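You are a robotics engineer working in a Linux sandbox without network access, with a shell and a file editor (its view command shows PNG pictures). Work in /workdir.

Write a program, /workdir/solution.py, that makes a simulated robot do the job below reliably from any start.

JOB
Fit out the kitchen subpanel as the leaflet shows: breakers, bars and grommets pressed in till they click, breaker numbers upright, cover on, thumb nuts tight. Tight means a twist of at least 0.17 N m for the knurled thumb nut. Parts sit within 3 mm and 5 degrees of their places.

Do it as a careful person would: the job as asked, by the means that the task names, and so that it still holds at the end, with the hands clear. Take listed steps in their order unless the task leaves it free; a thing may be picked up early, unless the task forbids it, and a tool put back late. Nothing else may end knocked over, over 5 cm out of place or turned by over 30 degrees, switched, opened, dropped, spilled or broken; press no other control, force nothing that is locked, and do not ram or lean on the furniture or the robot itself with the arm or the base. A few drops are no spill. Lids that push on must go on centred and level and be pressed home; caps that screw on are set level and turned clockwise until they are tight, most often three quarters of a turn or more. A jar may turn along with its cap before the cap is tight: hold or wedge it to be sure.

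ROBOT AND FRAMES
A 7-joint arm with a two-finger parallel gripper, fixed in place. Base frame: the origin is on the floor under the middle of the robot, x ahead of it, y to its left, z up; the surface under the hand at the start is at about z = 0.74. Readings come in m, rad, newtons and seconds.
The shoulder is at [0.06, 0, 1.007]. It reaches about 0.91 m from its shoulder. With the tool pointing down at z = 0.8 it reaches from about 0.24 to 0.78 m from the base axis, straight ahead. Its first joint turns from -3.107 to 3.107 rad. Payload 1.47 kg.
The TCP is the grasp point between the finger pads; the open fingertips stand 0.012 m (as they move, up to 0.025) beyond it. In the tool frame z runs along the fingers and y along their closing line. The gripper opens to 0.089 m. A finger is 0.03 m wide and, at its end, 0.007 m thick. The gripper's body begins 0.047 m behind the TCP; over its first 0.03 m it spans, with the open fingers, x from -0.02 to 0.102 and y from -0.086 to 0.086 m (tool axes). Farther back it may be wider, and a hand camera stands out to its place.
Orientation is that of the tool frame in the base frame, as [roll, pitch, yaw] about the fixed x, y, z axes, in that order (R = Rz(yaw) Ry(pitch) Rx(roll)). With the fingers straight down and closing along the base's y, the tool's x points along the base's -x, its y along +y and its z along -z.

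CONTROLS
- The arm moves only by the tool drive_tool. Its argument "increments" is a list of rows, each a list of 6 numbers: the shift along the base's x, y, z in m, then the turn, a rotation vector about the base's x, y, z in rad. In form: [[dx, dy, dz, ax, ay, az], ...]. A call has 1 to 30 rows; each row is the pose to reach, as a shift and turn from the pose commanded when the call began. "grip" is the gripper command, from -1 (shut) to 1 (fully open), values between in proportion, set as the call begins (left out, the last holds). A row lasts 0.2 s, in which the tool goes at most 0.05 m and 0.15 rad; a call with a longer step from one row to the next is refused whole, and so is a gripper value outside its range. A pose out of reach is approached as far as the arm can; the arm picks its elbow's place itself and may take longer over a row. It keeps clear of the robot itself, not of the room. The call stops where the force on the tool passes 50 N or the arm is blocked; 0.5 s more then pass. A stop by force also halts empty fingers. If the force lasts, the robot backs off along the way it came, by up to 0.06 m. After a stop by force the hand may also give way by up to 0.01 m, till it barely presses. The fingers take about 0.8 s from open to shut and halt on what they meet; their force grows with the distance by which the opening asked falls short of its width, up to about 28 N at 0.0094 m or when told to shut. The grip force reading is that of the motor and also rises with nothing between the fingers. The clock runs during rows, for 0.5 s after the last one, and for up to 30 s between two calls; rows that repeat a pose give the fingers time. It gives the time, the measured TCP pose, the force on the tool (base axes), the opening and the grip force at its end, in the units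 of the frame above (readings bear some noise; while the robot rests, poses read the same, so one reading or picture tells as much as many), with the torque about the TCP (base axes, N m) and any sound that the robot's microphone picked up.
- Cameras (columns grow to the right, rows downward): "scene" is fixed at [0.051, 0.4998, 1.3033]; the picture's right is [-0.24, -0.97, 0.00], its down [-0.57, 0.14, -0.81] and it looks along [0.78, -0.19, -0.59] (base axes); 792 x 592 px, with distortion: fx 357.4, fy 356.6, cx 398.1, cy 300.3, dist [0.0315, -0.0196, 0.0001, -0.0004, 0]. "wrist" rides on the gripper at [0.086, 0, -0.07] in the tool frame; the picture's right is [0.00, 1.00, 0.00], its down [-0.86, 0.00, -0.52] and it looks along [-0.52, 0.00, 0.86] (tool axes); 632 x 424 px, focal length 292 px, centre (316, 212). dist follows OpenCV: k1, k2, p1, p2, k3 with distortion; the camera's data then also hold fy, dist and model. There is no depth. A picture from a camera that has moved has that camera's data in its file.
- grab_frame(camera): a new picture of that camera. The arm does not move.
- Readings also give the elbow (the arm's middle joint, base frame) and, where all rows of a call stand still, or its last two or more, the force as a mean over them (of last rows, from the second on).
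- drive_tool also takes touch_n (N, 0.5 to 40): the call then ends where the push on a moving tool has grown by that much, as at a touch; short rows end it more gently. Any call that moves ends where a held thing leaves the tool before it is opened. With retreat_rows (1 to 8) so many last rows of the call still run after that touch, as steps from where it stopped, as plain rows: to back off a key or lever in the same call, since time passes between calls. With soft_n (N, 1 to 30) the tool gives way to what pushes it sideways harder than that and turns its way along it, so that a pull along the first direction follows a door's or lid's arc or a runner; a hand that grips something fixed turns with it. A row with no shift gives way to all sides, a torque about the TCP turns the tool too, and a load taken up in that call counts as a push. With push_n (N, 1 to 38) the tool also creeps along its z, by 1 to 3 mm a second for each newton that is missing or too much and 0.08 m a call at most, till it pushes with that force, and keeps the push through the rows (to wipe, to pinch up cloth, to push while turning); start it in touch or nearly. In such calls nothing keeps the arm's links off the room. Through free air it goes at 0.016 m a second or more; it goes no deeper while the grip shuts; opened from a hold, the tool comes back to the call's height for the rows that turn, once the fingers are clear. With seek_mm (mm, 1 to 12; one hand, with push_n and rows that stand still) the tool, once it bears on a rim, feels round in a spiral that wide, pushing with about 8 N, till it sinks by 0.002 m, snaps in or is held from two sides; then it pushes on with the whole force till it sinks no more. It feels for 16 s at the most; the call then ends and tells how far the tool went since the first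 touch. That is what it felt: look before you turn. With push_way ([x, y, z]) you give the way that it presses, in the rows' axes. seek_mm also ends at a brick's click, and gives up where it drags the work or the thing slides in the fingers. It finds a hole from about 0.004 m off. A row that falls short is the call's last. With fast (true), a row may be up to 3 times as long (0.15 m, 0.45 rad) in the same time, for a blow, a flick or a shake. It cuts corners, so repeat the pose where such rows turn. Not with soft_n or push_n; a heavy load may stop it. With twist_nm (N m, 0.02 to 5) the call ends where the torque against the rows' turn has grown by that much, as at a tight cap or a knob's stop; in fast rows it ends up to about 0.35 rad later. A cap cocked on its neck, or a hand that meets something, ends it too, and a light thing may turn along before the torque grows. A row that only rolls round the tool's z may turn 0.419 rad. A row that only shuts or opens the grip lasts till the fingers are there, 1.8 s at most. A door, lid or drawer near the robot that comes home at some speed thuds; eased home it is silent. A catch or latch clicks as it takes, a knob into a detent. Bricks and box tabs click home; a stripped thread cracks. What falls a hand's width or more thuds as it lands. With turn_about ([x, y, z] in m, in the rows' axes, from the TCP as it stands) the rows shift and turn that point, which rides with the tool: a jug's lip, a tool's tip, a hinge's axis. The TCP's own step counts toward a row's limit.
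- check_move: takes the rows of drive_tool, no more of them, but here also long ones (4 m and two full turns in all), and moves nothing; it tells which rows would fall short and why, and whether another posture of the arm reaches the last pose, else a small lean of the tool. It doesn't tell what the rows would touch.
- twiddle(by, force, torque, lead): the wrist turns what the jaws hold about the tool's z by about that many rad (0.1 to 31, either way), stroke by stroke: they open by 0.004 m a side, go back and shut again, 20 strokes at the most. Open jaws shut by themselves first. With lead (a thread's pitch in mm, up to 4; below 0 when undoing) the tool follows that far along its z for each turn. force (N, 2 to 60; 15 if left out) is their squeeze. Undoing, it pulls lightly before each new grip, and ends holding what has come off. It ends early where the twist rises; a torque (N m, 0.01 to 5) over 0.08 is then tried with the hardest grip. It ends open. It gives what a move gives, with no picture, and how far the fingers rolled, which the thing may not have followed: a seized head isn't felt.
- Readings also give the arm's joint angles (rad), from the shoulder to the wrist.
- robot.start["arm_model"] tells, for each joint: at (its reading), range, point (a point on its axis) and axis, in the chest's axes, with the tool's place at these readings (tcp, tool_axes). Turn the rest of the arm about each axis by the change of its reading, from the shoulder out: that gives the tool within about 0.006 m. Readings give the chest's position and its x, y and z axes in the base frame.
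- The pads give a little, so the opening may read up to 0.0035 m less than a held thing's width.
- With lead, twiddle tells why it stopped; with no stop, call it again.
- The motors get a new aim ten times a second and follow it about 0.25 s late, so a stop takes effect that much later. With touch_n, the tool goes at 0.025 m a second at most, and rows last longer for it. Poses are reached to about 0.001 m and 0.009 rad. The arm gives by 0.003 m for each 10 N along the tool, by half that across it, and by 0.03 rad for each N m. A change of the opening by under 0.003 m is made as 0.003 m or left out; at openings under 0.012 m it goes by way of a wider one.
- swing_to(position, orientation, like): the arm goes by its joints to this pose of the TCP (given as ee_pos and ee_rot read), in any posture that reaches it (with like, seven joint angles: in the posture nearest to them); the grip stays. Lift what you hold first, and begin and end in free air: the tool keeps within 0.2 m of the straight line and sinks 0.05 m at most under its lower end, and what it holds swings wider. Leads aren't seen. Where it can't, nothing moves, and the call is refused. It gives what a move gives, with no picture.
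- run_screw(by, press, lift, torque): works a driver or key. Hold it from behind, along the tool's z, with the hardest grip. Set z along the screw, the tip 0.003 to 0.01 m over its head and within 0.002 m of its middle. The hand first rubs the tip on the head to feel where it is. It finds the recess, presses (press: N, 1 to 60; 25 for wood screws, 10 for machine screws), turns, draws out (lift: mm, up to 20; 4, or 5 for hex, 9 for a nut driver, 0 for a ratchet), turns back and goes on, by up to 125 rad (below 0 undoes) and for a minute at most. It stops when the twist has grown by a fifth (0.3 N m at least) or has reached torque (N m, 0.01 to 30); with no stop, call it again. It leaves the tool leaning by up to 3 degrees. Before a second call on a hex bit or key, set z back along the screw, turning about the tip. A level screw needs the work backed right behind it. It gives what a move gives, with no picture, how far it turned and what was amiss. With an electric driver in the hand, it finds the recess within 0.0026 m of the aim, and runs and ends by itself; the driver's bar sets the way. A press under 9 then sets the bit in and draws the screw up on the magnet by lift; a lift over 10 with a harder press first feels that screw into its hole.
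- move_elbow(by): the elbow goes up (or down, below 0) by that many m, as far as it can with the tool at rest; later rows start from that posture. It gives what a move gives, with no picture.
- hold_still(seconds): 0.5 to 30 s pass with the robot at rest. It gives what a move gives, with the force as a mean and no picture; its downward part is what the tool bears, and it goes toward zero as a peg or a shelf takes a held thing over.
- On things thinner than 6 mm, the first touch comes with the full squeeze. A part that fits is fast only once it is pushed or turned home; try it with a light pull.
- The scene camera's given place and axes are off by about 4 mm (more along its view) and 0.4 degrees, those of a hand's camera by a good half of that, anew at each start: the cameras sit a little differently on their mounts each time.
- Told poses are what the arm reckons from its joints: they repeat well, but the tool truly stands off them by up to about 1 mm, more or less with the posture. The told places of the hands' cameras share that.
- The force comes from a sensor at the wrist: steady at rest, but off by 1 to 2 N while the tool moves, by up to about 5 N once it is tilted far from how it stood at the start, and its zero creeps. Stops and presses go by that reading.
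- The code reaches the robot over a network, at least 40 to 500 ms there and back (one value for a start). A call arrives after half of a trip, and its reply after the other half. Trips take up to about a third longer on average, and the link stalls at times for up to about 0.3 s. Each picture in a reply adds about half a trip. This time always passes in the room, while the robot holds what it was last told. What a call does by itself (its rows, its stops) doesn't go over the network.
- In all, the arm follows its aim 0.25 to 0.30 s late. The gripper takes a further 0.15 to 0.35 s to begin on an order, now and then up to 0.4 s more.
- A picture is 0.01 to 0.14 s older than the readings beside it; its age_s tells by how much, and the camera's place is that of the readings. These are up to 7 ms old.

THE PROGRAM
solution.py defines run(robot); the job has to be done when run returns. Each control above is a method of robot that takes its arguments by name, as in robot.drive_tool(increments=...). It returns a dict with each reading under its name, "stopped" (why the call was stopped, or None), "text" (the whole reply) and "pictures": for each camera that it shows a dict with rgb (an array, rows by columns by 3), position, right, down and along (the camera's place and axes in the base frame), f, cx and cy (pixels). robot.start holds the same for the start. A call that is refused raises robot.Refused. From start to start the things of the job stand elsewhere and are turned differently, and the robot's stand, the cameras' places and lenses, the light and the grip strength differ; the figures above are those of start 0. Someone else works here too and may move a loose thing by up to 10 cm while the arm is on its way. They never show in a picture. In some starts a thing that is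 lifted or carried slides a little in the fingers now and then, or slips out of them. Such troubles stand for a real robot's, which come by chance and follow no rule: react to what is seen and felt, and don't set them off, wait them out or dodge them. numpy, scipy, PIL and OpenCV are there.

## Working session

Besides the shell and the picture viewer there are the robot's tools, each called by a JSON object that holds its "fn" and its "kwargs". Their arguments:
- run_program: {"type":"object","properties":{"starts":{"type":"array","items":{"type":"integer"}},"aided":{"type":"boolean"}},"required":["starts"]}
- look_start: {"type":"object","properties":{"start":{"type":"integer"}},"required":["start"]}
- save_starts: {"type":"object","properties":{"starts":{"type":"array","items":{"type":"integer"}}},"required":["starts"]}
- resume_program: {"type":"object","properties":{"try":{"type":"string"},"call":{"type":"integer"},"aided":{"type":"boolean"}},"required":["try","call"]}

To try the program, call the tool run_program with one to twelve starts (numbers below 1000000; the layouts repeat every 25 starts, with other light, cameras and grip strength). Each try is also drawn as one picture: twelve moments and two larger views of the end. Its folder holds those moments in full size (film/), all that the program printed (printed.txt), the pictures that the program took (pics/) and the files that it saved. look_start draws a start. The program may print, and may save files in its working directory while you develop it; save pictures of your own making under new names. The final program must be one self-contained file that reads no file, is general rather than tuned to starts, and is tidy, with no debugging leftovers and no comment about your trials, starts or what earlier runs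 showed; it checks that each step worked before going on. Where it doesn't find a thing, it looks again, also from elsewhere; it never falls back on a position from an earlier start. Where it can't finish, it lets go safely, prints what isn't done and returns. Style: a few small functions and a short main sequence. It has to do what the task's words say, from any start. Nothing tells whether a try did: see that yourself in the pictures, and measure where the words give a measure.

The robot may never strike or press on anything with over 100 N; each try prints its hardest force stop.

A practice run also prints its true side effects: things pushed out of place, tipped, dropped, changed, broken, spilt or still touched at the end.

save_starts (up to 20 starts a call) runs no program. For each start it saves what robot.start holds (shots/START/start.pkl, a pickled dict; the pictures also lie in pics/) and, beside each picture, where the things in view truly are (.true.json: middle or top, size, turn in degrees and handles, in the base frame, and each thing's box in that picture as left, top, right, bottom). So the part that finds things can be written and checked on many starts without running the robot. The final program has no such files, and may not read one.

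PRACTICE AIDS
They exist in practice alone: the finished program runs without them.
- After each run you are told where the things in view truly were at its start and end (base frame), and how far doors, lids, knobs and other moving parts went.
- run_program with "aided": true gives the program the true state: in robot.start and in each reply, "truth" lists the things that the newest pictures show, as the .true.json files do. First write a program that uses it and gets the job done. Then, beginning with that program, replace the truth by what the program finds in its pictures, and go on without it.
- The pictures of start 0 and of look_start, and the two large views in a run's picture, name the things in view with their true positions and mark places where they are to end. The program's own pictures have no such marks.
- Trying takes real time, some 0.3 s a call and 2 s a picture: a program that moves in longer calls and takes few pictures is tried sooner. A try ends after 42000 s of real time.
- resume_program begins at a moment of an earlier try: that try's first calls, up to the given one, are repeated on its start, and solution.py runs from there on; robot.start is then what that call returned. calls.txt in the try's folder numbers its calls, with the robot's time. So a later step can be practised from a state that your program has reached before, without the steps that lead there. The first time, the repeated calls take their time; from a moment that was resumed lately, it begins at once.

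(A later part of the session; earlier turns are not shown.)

View /workdir/v/sc0.png

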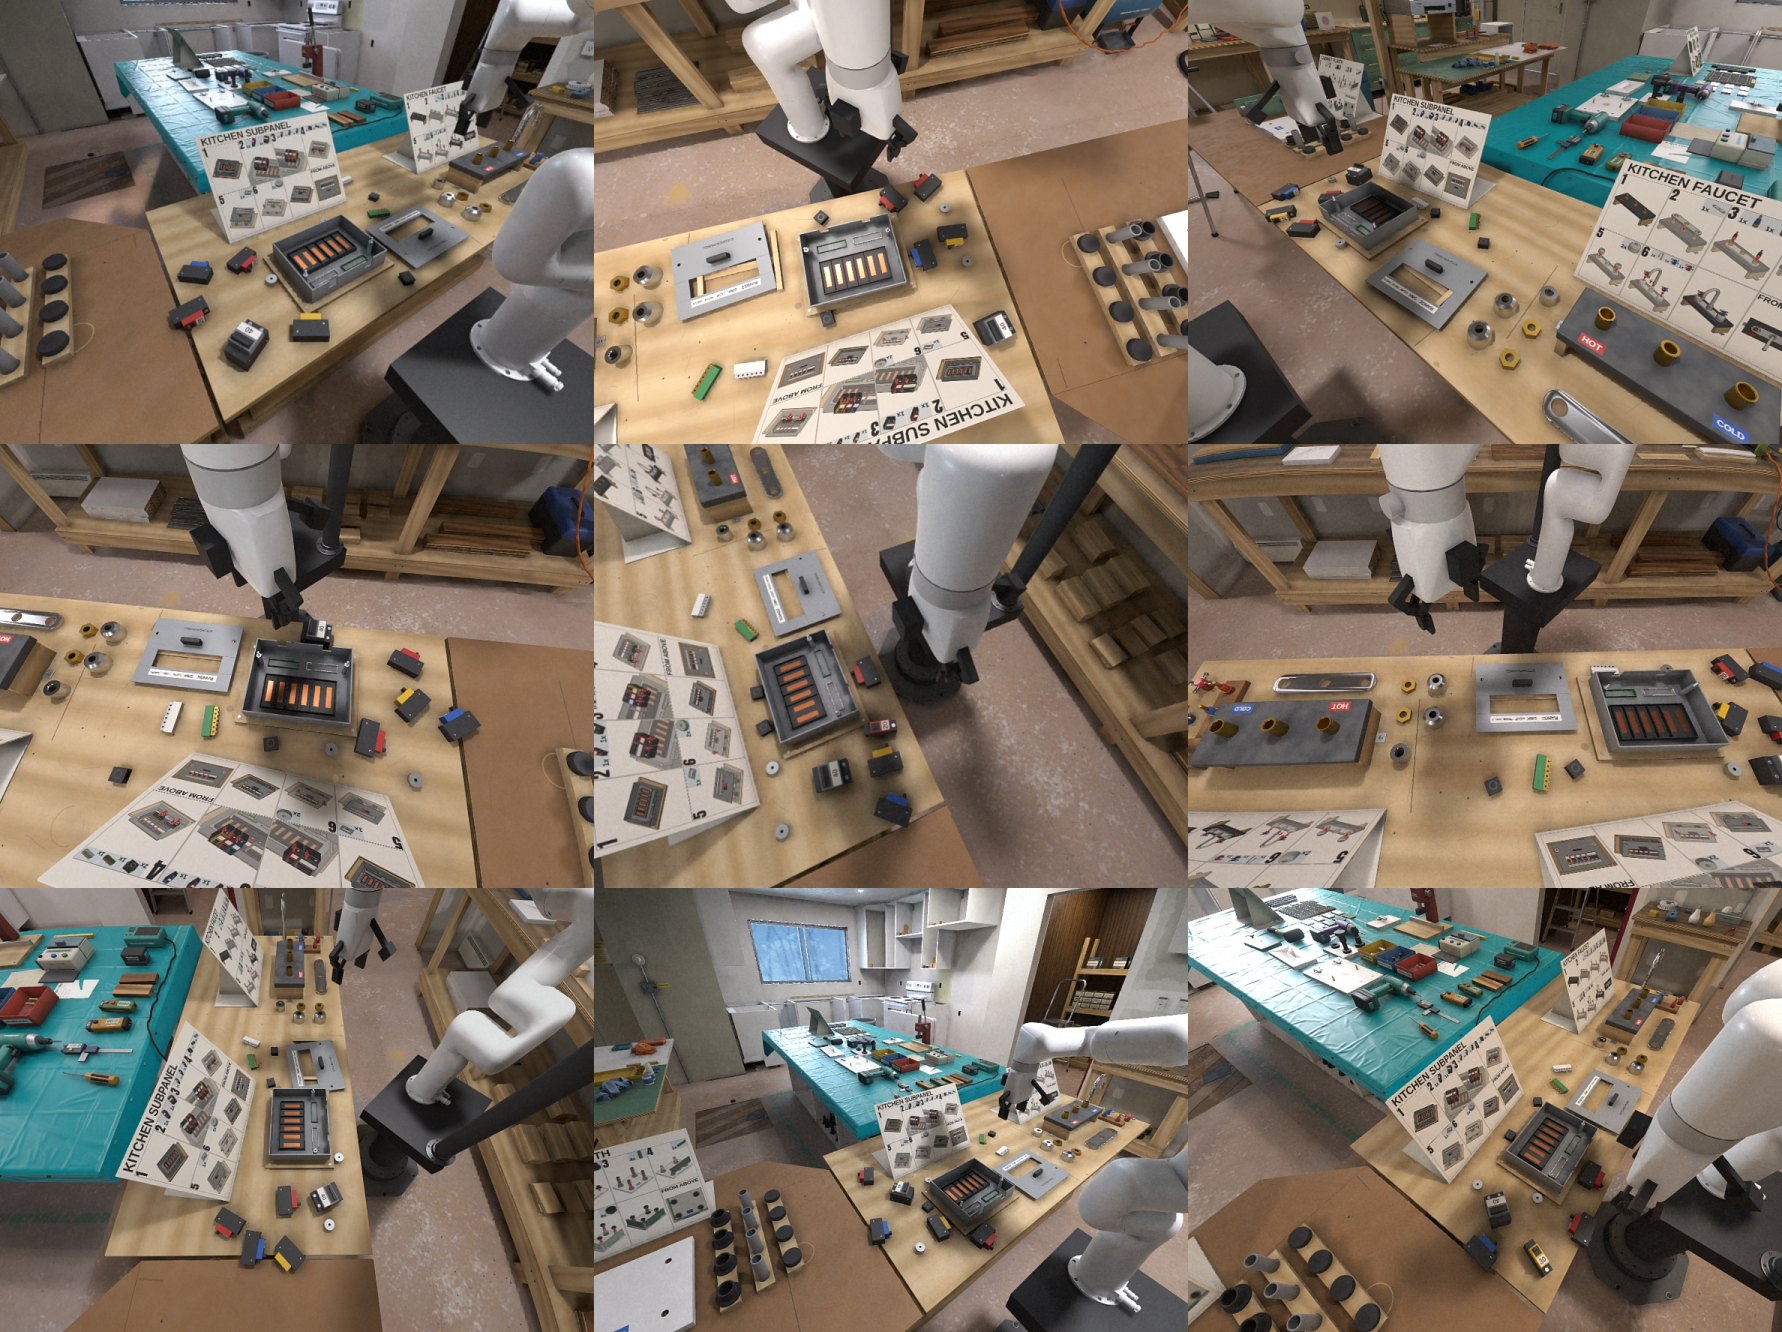

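```bash
cd /workdir; cat > base.py <<'E'
import numpy as np, cv2, pickle
from scipy.spatial.transform import Rotation as Rot
CAM_P=np.array([0.086,0,-0.07])
CAM_R=np.array([[0,1,0],[-0.8552,0,-0.5183],[-0.5183,0,0.8552]]).T
def unit(v): v=np.asarray(v,float); return v/np.linalg.norm(v)
class Arm:
    def __init__(s,robot):
        s.r=robot; s.last=robot.start; s.sync()
    def sync(s):
        s.p=np.array(s.last['ee_pos']); s.R=Rot.from_euler('xyz',s.last['ee_rot']).as_matrix()
    def go(s,p,R=None,step=0.04,astep=0.14,**kw):
        p=np.array(p,float); R=s.R if R is None else R
        while True:
            d=p-s.p; a=Rot.from_matrix(R@s.R.T).as_rotvec()
            n=max(1,int(np.ceil(max(np.linalg.norm(d)/step,np.linalg.norm(a)/astep))))
            m=min(n,30)
            rows=[list(np.r_[d,a]*(i+1)/n) for i in range(m)]
            s.last=s.r.drive_tool(increments=rows,**kw)
            s.p=s.p+d*m/n; s.R=Rot.from_rotvec(a*m/n).as_matrix()@s.R
            if s.last['stopped']:
                print('stopped',s.last['stopped']); s.sync(); break
            if m==n: break
        return s.last
    def look(s,eye,target,up=None):
        al=unit(np.array(target)-eye)
        if up is None: right=unit(np.cross([0,0,1],al))
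        else: right=unit(np.cross(up,al))
        down=np.cross(al,right)
        R=np.c_[right,down,al]@CAM_R.T
        R=Rot.from_matrix(R).as_matrix()
        return s.go(np.array(eye)-R@CAM_P,R)
E
cat base.py > solution.py; cat >> solution.py <<'E'
def run(robot):
    A=Arm(robot)
    def snap(n):
        r=robot.grab_frame(camera='wrist'); print(n,r['ee_pos'],r['ee_rot'],A.p, list(r.keys()), list(r['pictures'])); 
    r=A.go([0.5,0.15,1.05]); print(r['text'], r.keys(), r.get('pictures',{}).keys())
    A.look([0.55,0.17,1.05],[0.84,0.17,0.87]); snap(0)
    for y in (0.27,0.17,0.07):
        A.look([0.66,y,1.02],[0.86,y,0.92]); snap(1)
    for y in (0.07,0.17,0.27):
        A.look([0.63,y,0.94],[0.80,y,0.81]); snap(1)
    A.go([0.55,0.15,1.0])
    A.look([0.53,0.16,1.0],[0.53,0.16,0.74],up=[1,0,0]); snap(2)
    A.look([0.40,0.16,0.98],[0.53,0.16,0.74]); snap(2)
E
```

```text
(no output)
```

{"fn": "run_program", "kwargs": {"starts": [0], "aided": true}}

```text
start 0: the program crashed; ended at 5 s after 3 calls; force stops 0; side effects: none; picture: runs/003_start0/film.png
truly, at the start (base frame, m): steel panel cover middle [0.485, -0.133, 0.764], turned -90.0 degrees; grey double breaker middle [0.689, 0.384, 0.771], turned -6.0 degrees; red breaker middle [0.406, 0.348, 0.752], turned -85.0 degrees; blue breaker middle [0.417, 0.452, 0.752], turned -162.0 degrees; red breaker middle [0.587, 0.517, 0.752], turned -135.0 degrees; yellow breaker middle [0.527, 0.354, 0.752], turned -38.0 degrees; white neutral bar middle [0.684, -0.007, 0.747], turned 167.0 degrees; green ground bar middle [0.76, -0.155, 0.747], turned 50.0 degrees; cable grommet middle [0.668, -0.155, 0.748], turned 61.0 degrees; cable grommet middle [0.612, -0.017, 0.748], turned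 -110.0 degrees; knurled thumb nut middle [0.776, 0.419, 0.748], turned 120.0 degrees; knurled thumb nut middle [0.529, 0.438, 0.748], turned 94.0 degrees; chrome bell cover middle [0.45, -0.35, 0.758], turned -90.0 degrees; chrome bell cover middle [0.54, -0.35, 0.758], turned -90.0 degrees; brass bonnet nut middle [0.45, -0.425, 0.747], turned -90.0 degrees; brass bonnet nut middle [0.53, -0.425, 0.747], turned -90.0 degrees
truly, at the end (base frame, m): steel panel cover middle [0.485, -0.133, 0.764], turned -90.0 degrees; grey double breaker middle [0.689, 0.384, 0.771], turned -6.0 degrees; red breaker middle [0.406, 0.348, 0.752], turned -85.0 degrees; blue breaker middle [0.417, 0.452, 0.752], turned -162.0 degrees; red breaker middle [0.587, 0.517, 0.752], turned -135.0 degrees; yellow breaker middle [0.527, 0.354, 0.752], turned -38.0 degrees; white neutral bar middle [0.684, -0.007, 0.747], turned 167.0 degrees; green ground bar middle [0.76, -0.155, 0.747], turned 50.0 degrees; cable grommet middle [0.668, -0.155, 0.748], turned 61.0 degrees; cable grommet middle [0.612, -0.017, 0.748], turned -110.0 degrees; knurled thumb nut middle [0.776, 0.419, 0.748], turned 120.0 degrees; knurled thumb nut middle [0.529, 0.438, 0.748], turned 94.0 degrees; subpanel leaflet middle [0.85, 0.157, 0.873], turned -94.0 degrees
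clock: 2.4
ee_pos: [0.5008, 0.1499, 1.05]
ee_rot: [-3.14, 0.0, 3.14]
force: [0.2, -0.3, -0.2]
moment: [0.03, 0.02, -0.01]
width: 0.0889
finger_force: 0.2
joint angles: [-1.321, -0.531, 1.337, 1.827, 0.517, 1.466, 3.063]
elbow: [0.076, 0.1461, 1.266]
joints allow a turn about the tool's z of: [0.349, -6.283]
chest position: [-0.0001, -0.0, 1.0071]
chest axes: [[1.0, 0.0, 0.0], [0.0, 1.0, 0.0], [0.0, 0.0, 1.0]] dict_keys(['stopped', 'text', 'clock', 'ee_pos', 'ee_rot', 'force', 'moment', 'width', 'finger_force', 'joint angles', 'elbow', "joints allow a turn about the tool's z of", 'chest position', 'chest axes', 'truth', 'pictures']) dict_keys([])
Traceback (most recent call last):
  File "solution.py", line 37, in run
    A.look([0.55,0.17,1.05],[0.84,0.17,0.87]); snap(0)
                                               ~~~~^^^
  File "solution.py", line 35, in snap
    r=robot.grab_frame(camera='wrist'); print(n,r['ee_pos'],r['ee_rot'],A.p, list(r.keys()), list(r['pictures']));
                                                ~^^^^^^^^^^
KeyError: 'ee_pos'
```

```bash
cd /workdir; sed -i "s/print(n,r\['ee_pos'\],r\['ee_rot'\],A.p, list(r.keys()), list(r\['pictures'\]));/print(n,A.last['ee_pos'],A.p, list(r.keys()))/" solution.py
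```

```text
(no output)
```

{"fn": "run_program", "kwargs": {"starts": [0], "aided": true}}

```text
start 0: the program ran to its end; ended at 26 s after 20 calls; force stops 0; side effects: none; picture: runs/004_start0/film.png
truly, at the start (base frame, m): steel panel cover middle [0.485, -0.133, 0.764], turned -90.0 degrees; grey double breaker middle [0.689, 0.384, 0.771], turned -6.0 degrees; red breaker middle [0.406, 0.348, 0.752], turned -85.0 degrees; blue breaker middle [0.417, 0.452, 0.752], turned -162.0 degrees; red breaker middle [0.587, 0.517, 0.752], turned -135.0 degrees; yellow breaker middle [0.527, 0.354, 0.752], turned -38.0 degrees; white neutral bar middle [0.684, -0.007, 0.747], turned 167.0 degrees; green ground bar middle [0.76, -0.155, 0.747], turned 50.0 degrees; cable grommet middle [0.668, -0.155, 0.748], turned 61.0 degrees; cable grommet middle [0.612, -0.017, 0.748], turned -110.0 degrees; knurled thumb nut middle [0.776, 0.419, 0.748], turned 120.0 degrees; knurled thumb nut middle [0.529, 0.438, 0.748], turned 94.0 degrees; chrome bell cover middle [0.45, -0.35, 0.758], turned -90.0 degrees; chrome bell cover middle [0.54, -0.35, 0.758], turned -90.0 degrees; brass bonnet nut middle [0.45, -0.425, 0.747], turned -90.0 degrees; brass bonnet nut middle [0.53, -0.425, 0.747], turned -90.0 degrees
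truly, at the end (base frame, m): steel panel cover middle [0.485, -0.133, 0.764], turned -90.0 degrees; grey double breaker middle [0.689, 0.384, 0.771], turned -6.0 degrees; red breaker middle [0.406, 0.348, 0.752], turned -85.0 degrees; blue breaker middle [0.417, 0.452, 0.752], turned -162.0 degrees; red breaker middle [0.587, 0.517, 0.752], turned -135.0 degrees; yellow breaker middle [0.527, 0.354, 0.752], turned -38.0 degrees; white neutral bar middle [0.684, -0.007, 0.747], turned 167.0 degrees; green ground bar middle [0.76, -0.155, 0.747], turned 50.0 degrees; cable grommet middle [0.668, -0.155, 0.748], turned 61.0 degrees; cable grommet middle [0.612, -0.017, 0.748], turned -110.0 degrees; knurled thumb nut middle [0.776, 0.419, 0.748], turned 120.0 degrees; knurled thumb nut middle [0.529, 0.438, 0.748], turned 94.0 degrees; subpanel leaflet middle [0.85, 0.157, 0.873], turned -94.0 degrees
clock: 2.4
ee_pos: [0.5003, 0.1492, 1.0493]
ee_rot: [-3.14, -0.002, 3.14]
force: [0.2, -0.3, -0.1]
moment: [0.04, 0.02, 0.0]
width: 0.0889
finger_force: 0.2
joint angles: [-1.318, -0.532, 1.333, 1.831, 0.517, 1.464, 3.061]
elbow: [0.075, 0.1461, 1.266]
joints allow a turn about the tool's z of: [0.349, -6.283]
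chest position: [0.0, -0.0, 1.0071]
chest axes: [[1.0, 0.0, 0.0], [0.0, 1.0, 0.0], [0.0, 0.0, 1.0]] dict_keys(['stopped', 'text', 'clock', 'ee_pos', 'ee_rot', 'force', 'moment', 'width', 'finger_force', 'joint angles', 'elbow', "joints allow a turn about the tool's z of", 'chest position', 'chest axes', 'truth', 'pictures']) dict_keys([])
0 [0.6586, 0.1697, 1.0258] [0.65838726 0.17       1.02658629] ['stopped', 'text', 'taken', 'truth', 'pictures']
1 [0.7694, 0.2716, 1.0077] [0.77007786 0.27       1.00662594] ['stopped', 'text', 'taken', 'truth', 'pictures']
1 [0.7704, 0.1702, 1.0067] [0.77007786 0.17       1.00662594] ['stopped', 'text', 'taken', 'truth', 'pictures']
1 [0.7705, 0.0709, 1.0064] [0.77007786 0.07       1.00662594] ['stopped', 'text', 'taken', 'truth', 'pictures']
1 [0.7355, 0.0705, 0.9061] [0.73559825 0.07       0.906162  ] ['stopped', 'text', 'taken', 'truth', 'pictures']
1 [0.7355, 0.1696, 0.9063] [0.73559825 0.17       0.906162  ] ['stopped', 'text', 'taken', 'truth', 'pictures']
1 [0.7361, 0.2694, 0.9057] [0.73559825 0.27       0.906162  ] ['stopped', 'text', 'taken', 'truth', 'pictures']
2 [0.5676, 0.1604, 0.8963] [0.56726614 0.16       0.89556229] ['stopped', 'text', 'taken', 'truth', 'pictures']
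2 [0.4829, 0.1605, 0.9062] [0.48250975 0.16       0.90591801] ['stopped', 'text', 'taken', 'truth', 'pictures']
```

```bash
cd /workdir; ls -R runs/004_start0 | head -70; cat runs/004_start0/calls.txt | cut -c1-200 | head; python3 -c "
import cv2,glob,numpy as np
f=sorted(glob.glob('runs/004_start0/pics/*wrist.png')); print(f)
ims=[cv2.imread(x) for x in f][-9:]
cv2.imwrite('v/a.png',np.vstack([np.hstack([ims[1],ims[2],ims[3]]),np.hstack([ims[6],ims[5],ims[4]]),np.hstack([ims[0],ims[7],ims[8]])])[::-1,::-1] if 0 else np.vstack([np.hstack([i[::-1,::-1] for i in r]) for r in ([ims[1],ims[2],ims[3]],[ims[6],ims[5],ims[4]],[ims[0],ims[7],ims[8]])]))
"
```

```text
runs/004_start0:
calls.txt
film
film.png
pics
printed.txt
solution.py

runs/004_start0/film:
00_0s.png
01_0s.png
02_7s.png
03_7s.png
04_13s.png
05_13s.png
06_20s.png
07_20s.png
08_26s.png
09_26s.png
10_26s.png
11_26s.png

runs/004_start0/pics:
000_scene.json
000_scene.png
000_wrist.json
000_wrist.png
003_wrist.json
003_wrist.png
006_wrist.json
006_wrist.png
008_wrist.json
008_wrist.png
010_wrist.json
010_wrist.png
013_wrist.json
013_wrist.png
015_wrist.json
015_wrist.png
017_wrist.json
017_wrist.png
021_wrist.json
021_wrist.png
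023_wrist.json
023_wrist.png
1 2.4 s drive_tool
2 4.3 s drive_tool
3 4.7 s grab_frame
4 6.8 s drive_tool
5 7.2 s grab_frame
6 8.9 s drive_tool
7 9.3 s grab_frame
8 11.0 s drive_tool
9 11.5 s grab_frame
10 13.4 s drive_tool
['runs/004_start0/pics/000_wrist.png', 'runs/004_start0/pics/003_wrist.png', 'runs/004_start0/pics/006_wrist.png', 'runs/004_start0/pics/008_wrist.png', 'runs/004_start0/pics/010_wrist.png', 'runs/004_start0/pics/013_wrist.png', 'runs/004_start0/pics/015_wrist.png', 'runs/004_start0/pics/017_wrist.png', 'runs/004_start0/pics/021_wrist.png', 'runs/004_start0/pics/023_wrist.png']
```

View /workdir/v/a.png

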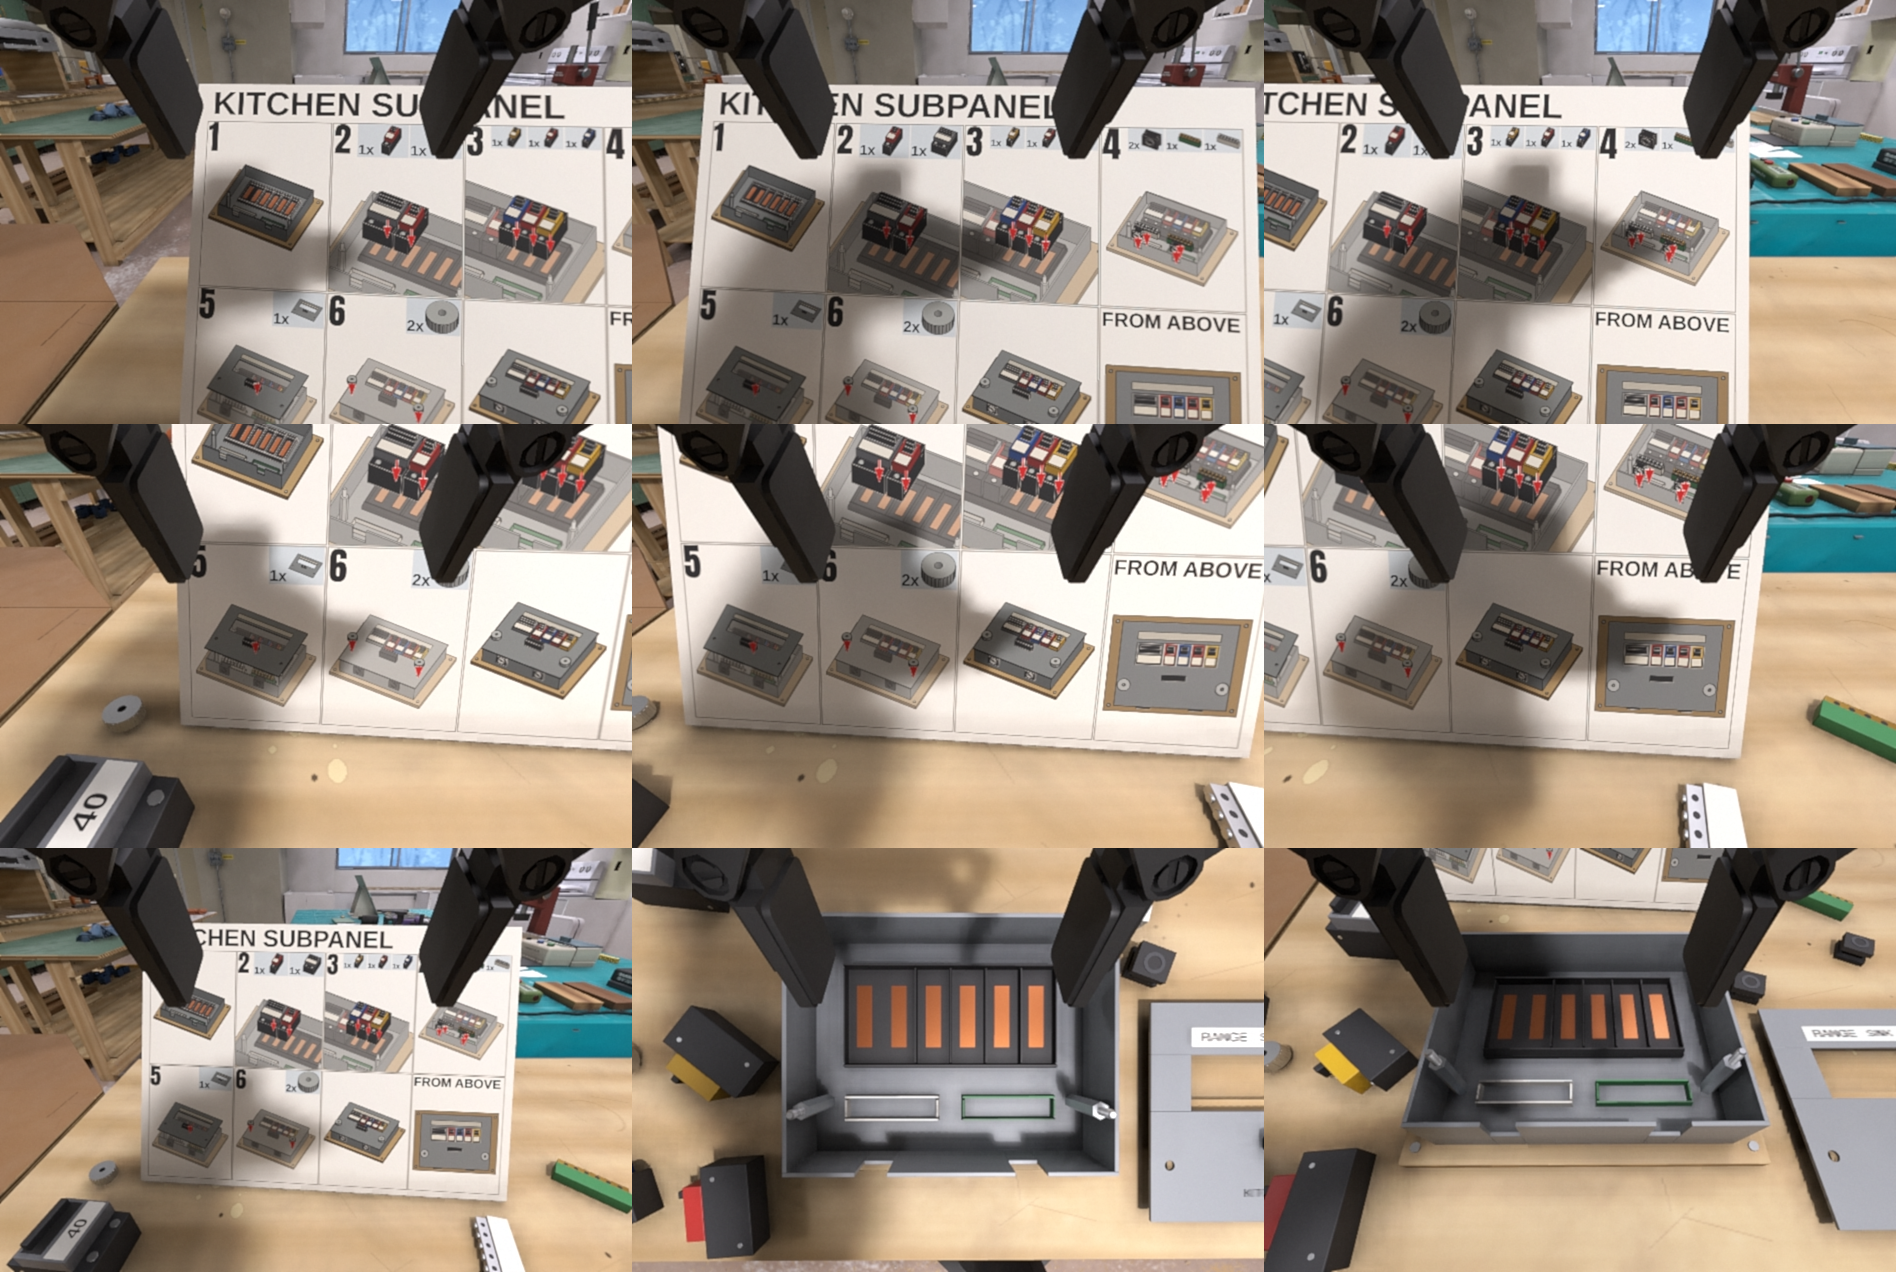

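```bash
cd /workdir; python3 -c "
import cv2,glob,numpy as np
L=lambda n:cv2.imread(f'runs/004_start0/pics/{n}_wrist.png')[::-1,::-1]
z=lambda i,x,y,w=160,h=140,k=4:cv2.resize(i[y:y+h,x:x+w],None,fx=k,fy=k,interpolation=cv2.INTER_CUBIC)
cv2.imwrite('v/a.png',np.vstack([np.hstack([z(L('015'),465,170),z(L('017'),460,165),z(L('008'),465,160)]),np.hstack([z(L('015'),190,0),z(L('015'),470,0),z(L('013'),190,0)])]))
"
```

```text
(no output)
```

View /workdir/v/a.png

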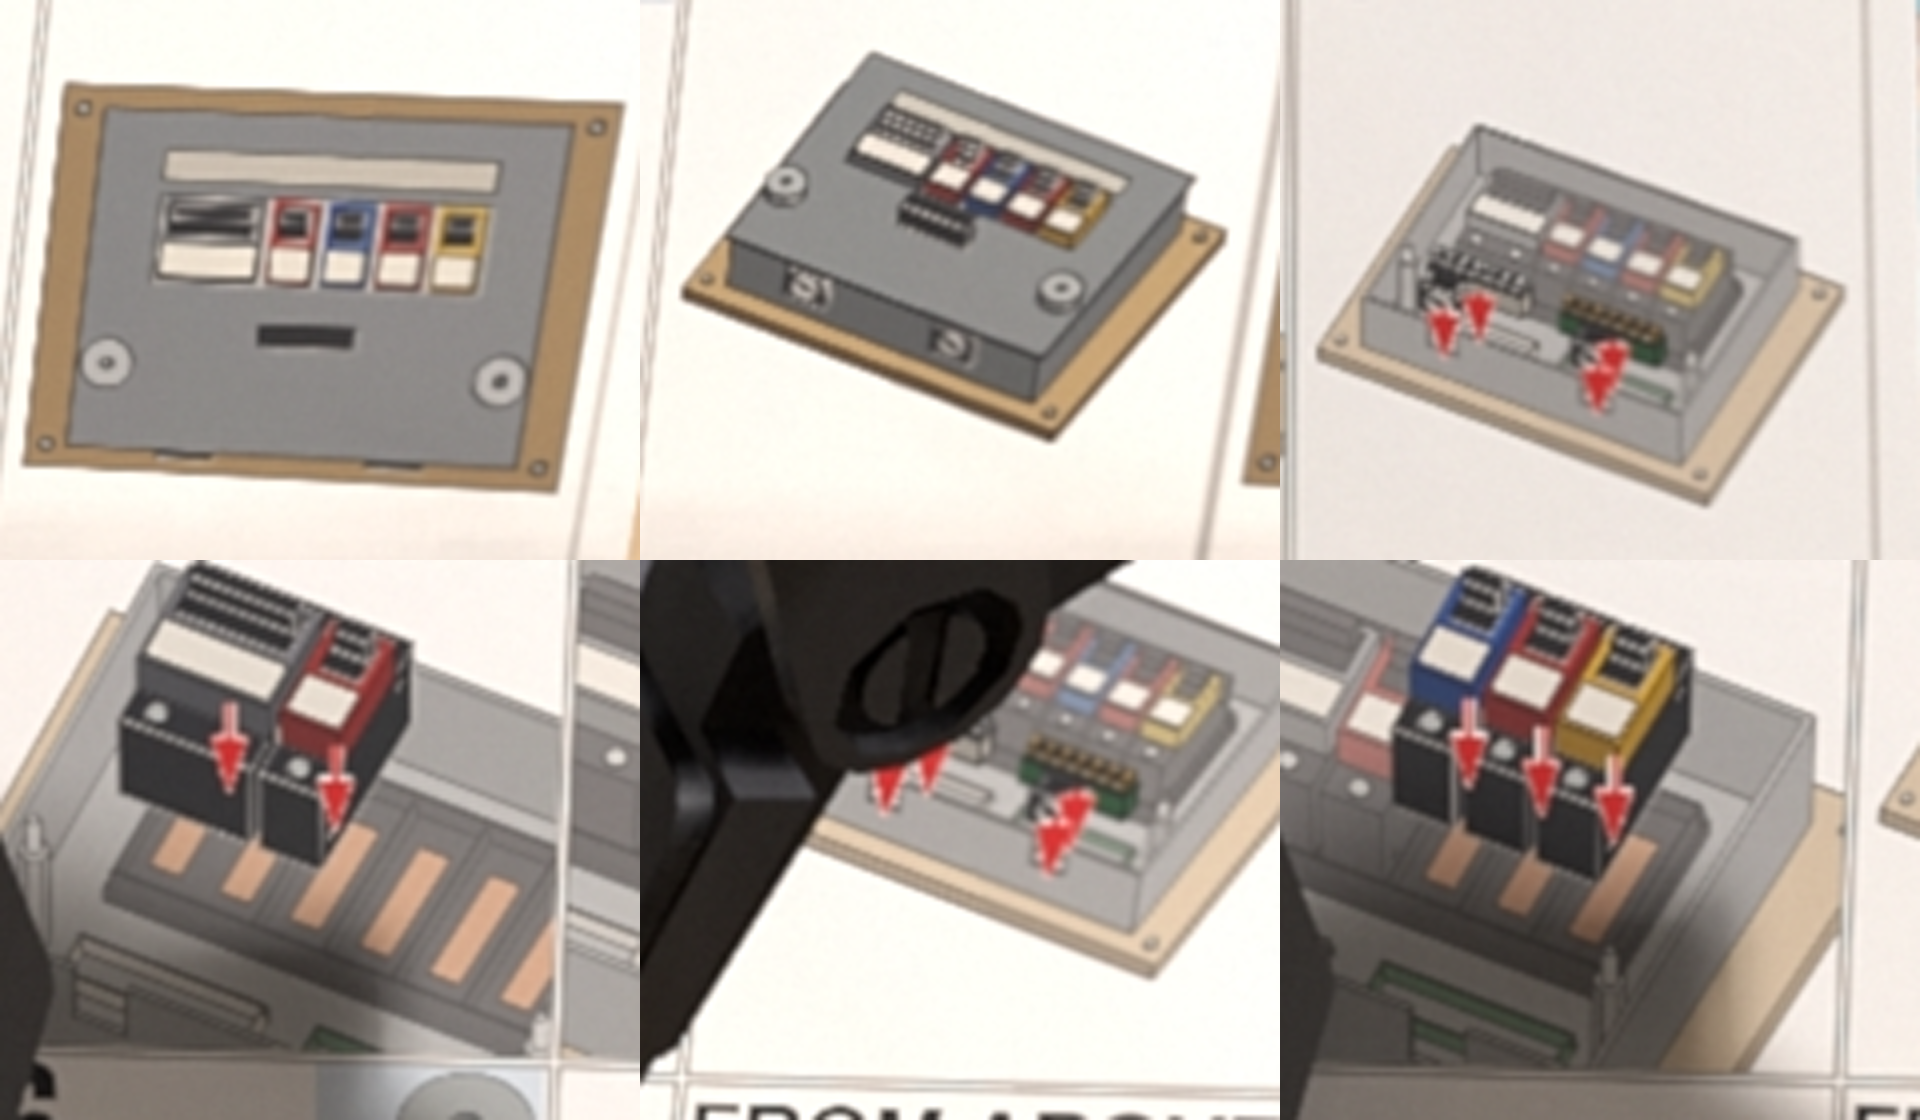

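{"fn": "look_start", "kwargs": {"start": 2}}

```text
clock: 0.0
ee_pos: [0.3866, -0.0626, 1.1081]
ee_rot: [-3.141, 0.0, 3.141]
force: [0.0, 0.0, 0.0]
moment: [0.0, 0.0, 0.0]
width: 0.0889
finger_force: 0.2
joint angles: [-0.628, -0.513, 0.316, 2.087, 0.154, 1.546, 2.787]
elbow: [-0.012, 0.0721, 1.2869]
chest position: [-0.0001, -0.0001, 1.0071]
chest axes: [[1.0, -0.0004, 0.0], [0.0004, 1.0, 0.0], [0.0, 0.0, 1.0]]
pictures: runs/005_start2/pics/000_scene.png, runs/005_start2/pics/000_wrist.png
```

```bash
cd /workdir; cat > cam.py <<'E'
import numpy as np, cv2, pickle, json
def project(c,P):
    P=np.asarray(P,float).reshape(-1,3)-np.array(c['position'])
    x=P@np.array(c['right']); y=P@np.array(c['down']); z=P@np.array(c['along'])
    x/=z;y/=z
    if 'dist' in c:
        k1,k2,p1,p2,k3=c['dist']; r=x*x+y*y; s=1+k1*r+k2*r*r+k3*r**3
        x,y=x*s+2*p1*x*y+p2*(r+2*x*x),y*s+p1*(r+2*y*y)+2*p2*x*y
    return np.c_[x*c['f']+c['cx'],y*c.get('fy',c['f'])+c['cy']]
def load(path):
    c=json.load(open(path+'.json')); c['rgb']=cv2.imread(path+'.png')[:,:,::-1].copy(); return c
def warp(c,o,ex,ey,w,h,res):
    u,v=np.meshgrid((np.arange(w)-w/2+.5)*res,(np.arange(h)-h/2+.5)*res)
    P=np.array(o)+u[...,None]*np.array(ex)+v[...,None]*np.array(ey)
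    uv=project(c,P).reshape(h,w,2).astype(np.float32)
    return cv2.remap(c['rgb'],uv[...,0],uv[...,1],cv2.INTER_CUBIC)
E
python3 -c "
from cam import *
o=[]
for i in range(25):
    c=pickle.load(open(f'shots/{i}/start.pkl','rb'))['pictures']['scene']
    o.append(warp(c,[.4,.1,.75],[0,-1,0],[-1,0,0],380,260,.0045)[:,:,::-1])
cv2.imwrite('v/a.png',np.vstack([np.hstack(o[5*k:5*k+5]) for k in range(5)]))
"
```

```text
(no output)
```

View /workdir/v/a.png

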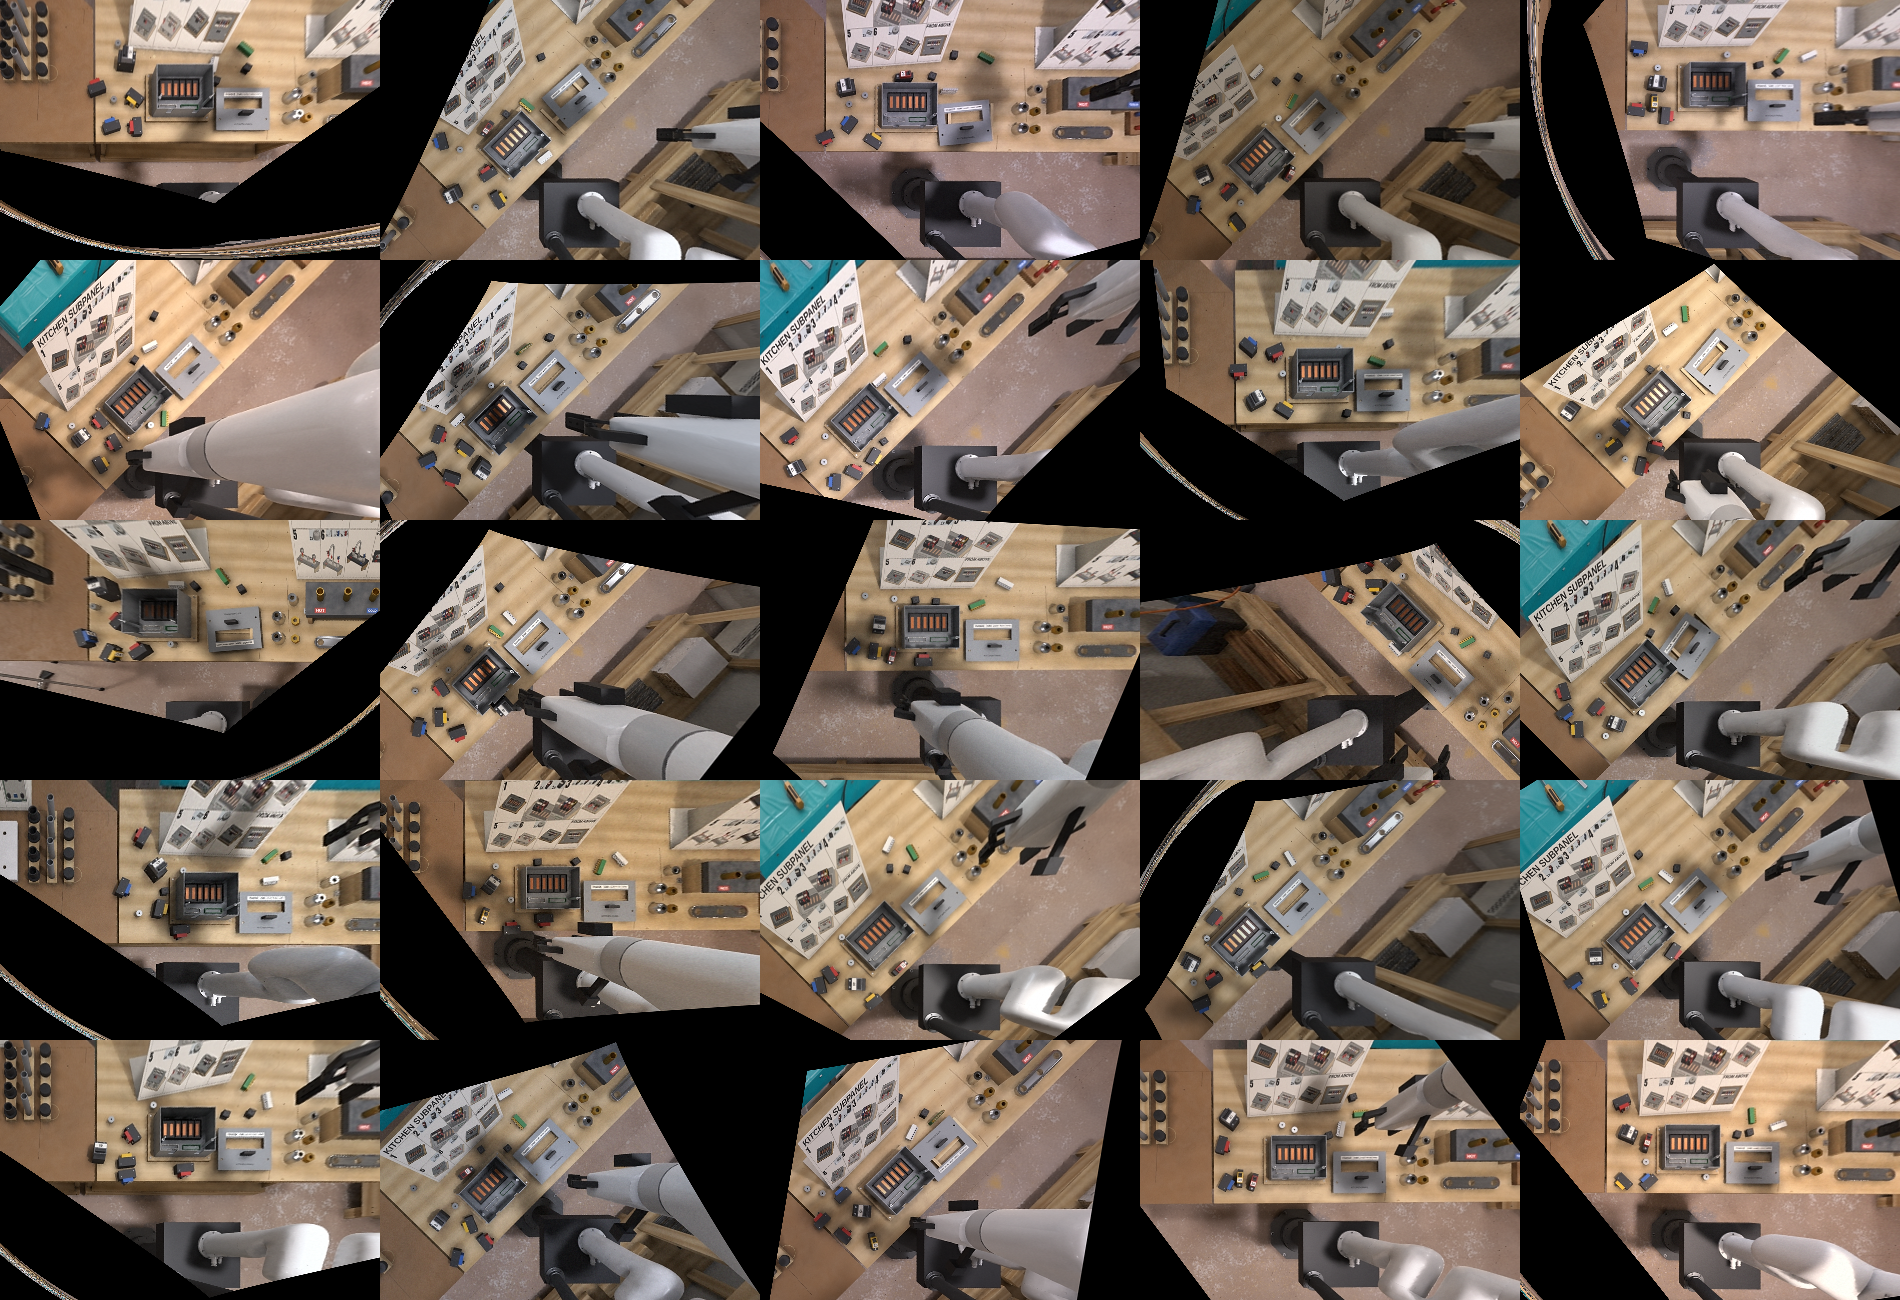

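```bash
cd /workdir; cat >> base.py <<'E'
def down(yaw,tilt=0.):
    """camera looks toward heading yaw; tilt>0 raises the camera (tool leans so z points along the heading backwards)"""
    return Rot.from_euler('z',yaw).as_matrix()@Rot.from_euler('y',tilt).as_matrix()@np.diag([-1.,1,-1])
E
cat base.py > solution.py; cat >> solution.py <<'E'
def run(robot):
    A=Arm(robot)
    def view(t,yaw,tilt,dist,off=0):
        R=down(np.radians(yaw),np.radians(tilt)); al=R@CAM_R[:,2]; dn=R@CAM_R[:,1]
        eye=np.array(t)-dist*unit(al-off*dn); p=eye-R@CAM_P
        A.go([A.p[0],A.p[1],max(A.p[2],0.9)]); A.go([p[0],p[1],max(p[2],0.9)],R); A.go(p)
        r=robot.grab_frame(camera='wrist'); print(t,yaw,tilt,np.round(p,3),A.last['ee_pos'],A.last['joint angles'])
    B=[0.535,0.16,0.76]
    for yaw in (0,-60,-120,-175): view(B,yaw,10,0.23)
    for yaw in (90,45): view(B,yaw,10,0.23)
    view(B,0,31,0.25)
    view([0.46,0.16,0.78],0,-20,0.17)
    for t in ([0.406,0.348,0.752],[0.417,0.452,0.752]):
        for yaw,tilt in ((0,20),(90,-10),(-90,-10)): view(t,yaw,tilt,0.14,0.25)
    t=[0.689,0.384,0.771]
    for yaw,tilt in ((0,0),(60,-10)): view(t,yaw,tilt,0.15,0.2)
    t=[0.529,0.438,0.748]
    for yaw,tilt in ((0,10),(0,-15)): view(t,yaw,tilt,0.13,0.3)
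    for t in ([0.668,-0.155,0.748],[0.76,-0.155,0.747],[0.684,-0.007,0.747]):
        for yaw,tilt in ((0,10),(60,-10),(-40,-10),(-100,-10)): view(t,yaw,tilt,0.125,0.3)
    t=[0.485,-0.133,0.755]
    for yaw,tilt,d in ((0,31,0.24),(0,-15,0.22),(-90,-15,0.22)): view(t,yaw,tilt,d,0.1)
E
```

```text
(no output)
```

{"fn": "run_program", "kwargs": {"starts": [0]}}

```text
start 0: the program ran to its end; ended at 193 s after 132 calls; force stops 0; side effects: none; picture: runs/006_start0/film.png
truly, at the start (base frame, m): steel panel cover middle [0.485, -0.133, 0.764], turned -90.0 degrees; grey double breaker middle [0.689, 0.384, 0.771], turned -6.0 degrees; red breaker middle [0.406, 0.348, 0.752], turned -85.0 degrees; blue breaker middle [0.417, 0.452, 0.752], turned -162.0 degrees; red breaker middle [0.587, 0.517, 0.752], turned -135.0 degrees; yellow breaker middle [0.527, 0.354, 0.752], turned -38.0 degrees; white neutral bar middle [0.684, -0.007, 0.747], turned 167.0 degrees; green ground bar middle [0.76, -0.155, 0.747], turned 50.0 degrees; cable grommet middle [0.668, -0.155, 0.748], turned 61.0 degrees; cable grommet middle [0.612, -0.017, 0.748], turned -110.0 degrees; knurled thumb nut middle [0.776, 0.419, 0.748], turned 120.0 degrees; knurled thumb nut middle [0.529, 0.438, 0.748], turned 94.0 degrees; chrome bell cover middle [0.45, -0.35, 0.758], turned -90.0 degrees; chrome bell cover middle [0.54, -0.35, 0.758], turned -90.0 degrees; brass bonnet nut middle [0.45, -0.425, 0.747], turned -90.0 degrees; brass bonnet nut middle [0.53, -0.425, 0.747], turned -90.0 degrees
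truly, at the end (base frame, m): steel panel cover middle [0.485, -0.133, 0.764], turned -90.0 degrees; grey double breaker middle [0.689, 0.384, 0.771], turned -6.0 degrees; red breaker middle [0.406, 0.348, 0.752], turned -85.0 degrees; blue breaker middle [0.417, 0.452, 0.752], turned -162.0 degrees; red breaker middle [0.587, 0.517, 0.752], turned -135.0 degrees; yellow breaker middle [0.527, 0.354, 0.752], turned -38.0 degrees; white neutral bar middle [0.684, -0.007, 0.747], turned 167.0 degrees; green ground bar middle [0.76, -0.155, 0.747], turned 50.0 degrees; cable grommet middle [0.668, -0.155, 0.748], turned 61.0 degrees; cable grommet middle [0.612, -0.017, 0.748], turned -110.0 degrees; knurled thumb nut middle [0.776, 0.419, 0.748], turned 120.0 degrees; knurled thumb nut middle [0.529, 0.438, 0.748], turned 94.0 degrees; chrome bell cover middle [0.54, -0.35, 0.758], turned -90.0 degrees; ribbed spout collar middle [0.62, -0.415, 0.755], turned -90.0 degrees; brass bonnet nut middle [0.53, -0.425, 0.747], turned -90.0 degrees; chrome bell cover middle [0.45, -0.35, 0.758], turned -90.0 degrees
724 0.384 0.842] [0.7079, 0.2431, 1.0205] [0.003, 1.016, 0.023, 0.759, 1.164, 1.693, 2.436]
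[0.689, 0.384, 0.771] 60 -10 [0.7   0.403 0.847] [0.7074, 0.2431, 1.0245] [-0.003, 1.035, 0.04, 0.717, 1.15, 1.707, 2.457]
[0.529, 0.438, 0.748] 0 10 [0.591 0.438 0.794] [0.5996, 0.2782, 0.9706] [1.627, 0.429, -1.337, 2.147, 1.857, 0.738, 2.69]
[0.529, 0.438, 0.748] 0 -15 [0.566 0.438 0.816] [0.5742, 0.278, 0.9922] [1.955, 0.433, -1.587, 2.344, 2.454, 0.771, 1.951]
[0.668, -0.155, 0.748] 0 10 [ 0.731 -0.155  0.789] [0.7291, -0.2799, 0.9657] [2.262, -0.986, -2.683, 0.927, 0.653, 1.271, 2.833]
[0.668, -0.155, 0.748] 60 -10 [ 0.69  -0.116  0.808] [0.7269, -0.2788, 0.9828] [2.278, -0.976, -2.712, 0.888, 0.675, 1.319, 2.841]
[0.668, -0.155, 0.748] -40 -10 [ 0.702 -0.184  0.808] [0.7309, -0.3049, 0.983] [2.279, -0.586, -2.712, 1.566, 1.086, 0.501, 2.868]
[0.668, -0.155, 0.748] -100 -10 [ 0.66  -0.199  0.808] [0.7279, -0.3057, 0.9822] [2.279, -0.564, -2.693, 1.609, 1.15, 0.417, 2.843]
[0.76, -0.155, 0.747] 0 10 [ 0.823 -0.155  0.788] [0.7452, -0.2998, 0.9604] [2.281, -0.707, -2.721, 1.429, 0.981, 0.653, 2.88]
[0.76, -0.155, 0.747] 60 -10 [ 0.782 -0.116  0.807] [0.7196, -0.2766, 0.9777] [2.21, -1.121, -2.59, 0.794, 0.735, 1.435, 2.742]
[0.76, -0.155, 0.747] -40 -10 [ 0.794 -0.184  0.807] [0.7313, -0.3444, 0.977] [2.224, -1.314, -1.719, 1.351, 0.634, -1.169, 2.889]
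[0.76, -0.155, 0.747] -100 -10 [ 0.752 -0.199  0.807] [0.72, -0.3484, 0.9774] [2.498, -1.398, -1.689, 0.93, 0.578, -1.349, 2.861]
[0.684, -0.007, 0.747] 0 10 [ 0.747 -0.007  0.788] [0.7142, -0.1961, 0.9581] [2.145, -1.642, -0.981, 1.159, 1.538, -1.145, 1.225]
[0.684, -0.007, 0.747] 60 -10 [0.706 0.032 0.807] [0.7124, -0.1951, 0.9761] [2.178, -1.627, -0.922, 1.105, 1.534, -1.194, 1.19]
[0.684, -0.007, 0.747] -40 -10 [ 0.718 -0.036  0.807] [0.7213, -0.2464, 0.9766] [2.553, -1.518, -1.225, 1.03, 0.496, -1.564, 2.726]
[0.684, -0.007, 0.747] -100 -10 [ 0.676 -0.051  0.807] [0.7201, -0.2455, 0.9766] [2.594, -1.59, -1.063, 1.012, 0.337, -1.6, 2.639]
[0.485, -0.133, 0.755] 0 31 [ 0.546 -0.133  0.89 ] [0.6697, -0.2767, 1.0601] [2.62, -1.138, -0.719, 0.159, 0.904, -1.435, 1.506]
stopped stopped in row 6: the arm was blocked; the commanded pose is now the measured one
[0.485, -0.133, 0.755] 0 -15 [ 0.443 -0.133  0.877] [0.6004, -0.321, 1.0895] [2.171, -1.194, 0.695, -0.08, 0.483, -1.466, 0.754]
[0.485, -0.133, 0.755] -90 -15 [ 0.485 -0.091  0.877] [0.6057, -0.3156, 1.0899] [2.279, -1.185, 0.405, 0.061, 0.567, -1.546, 0.874]
```

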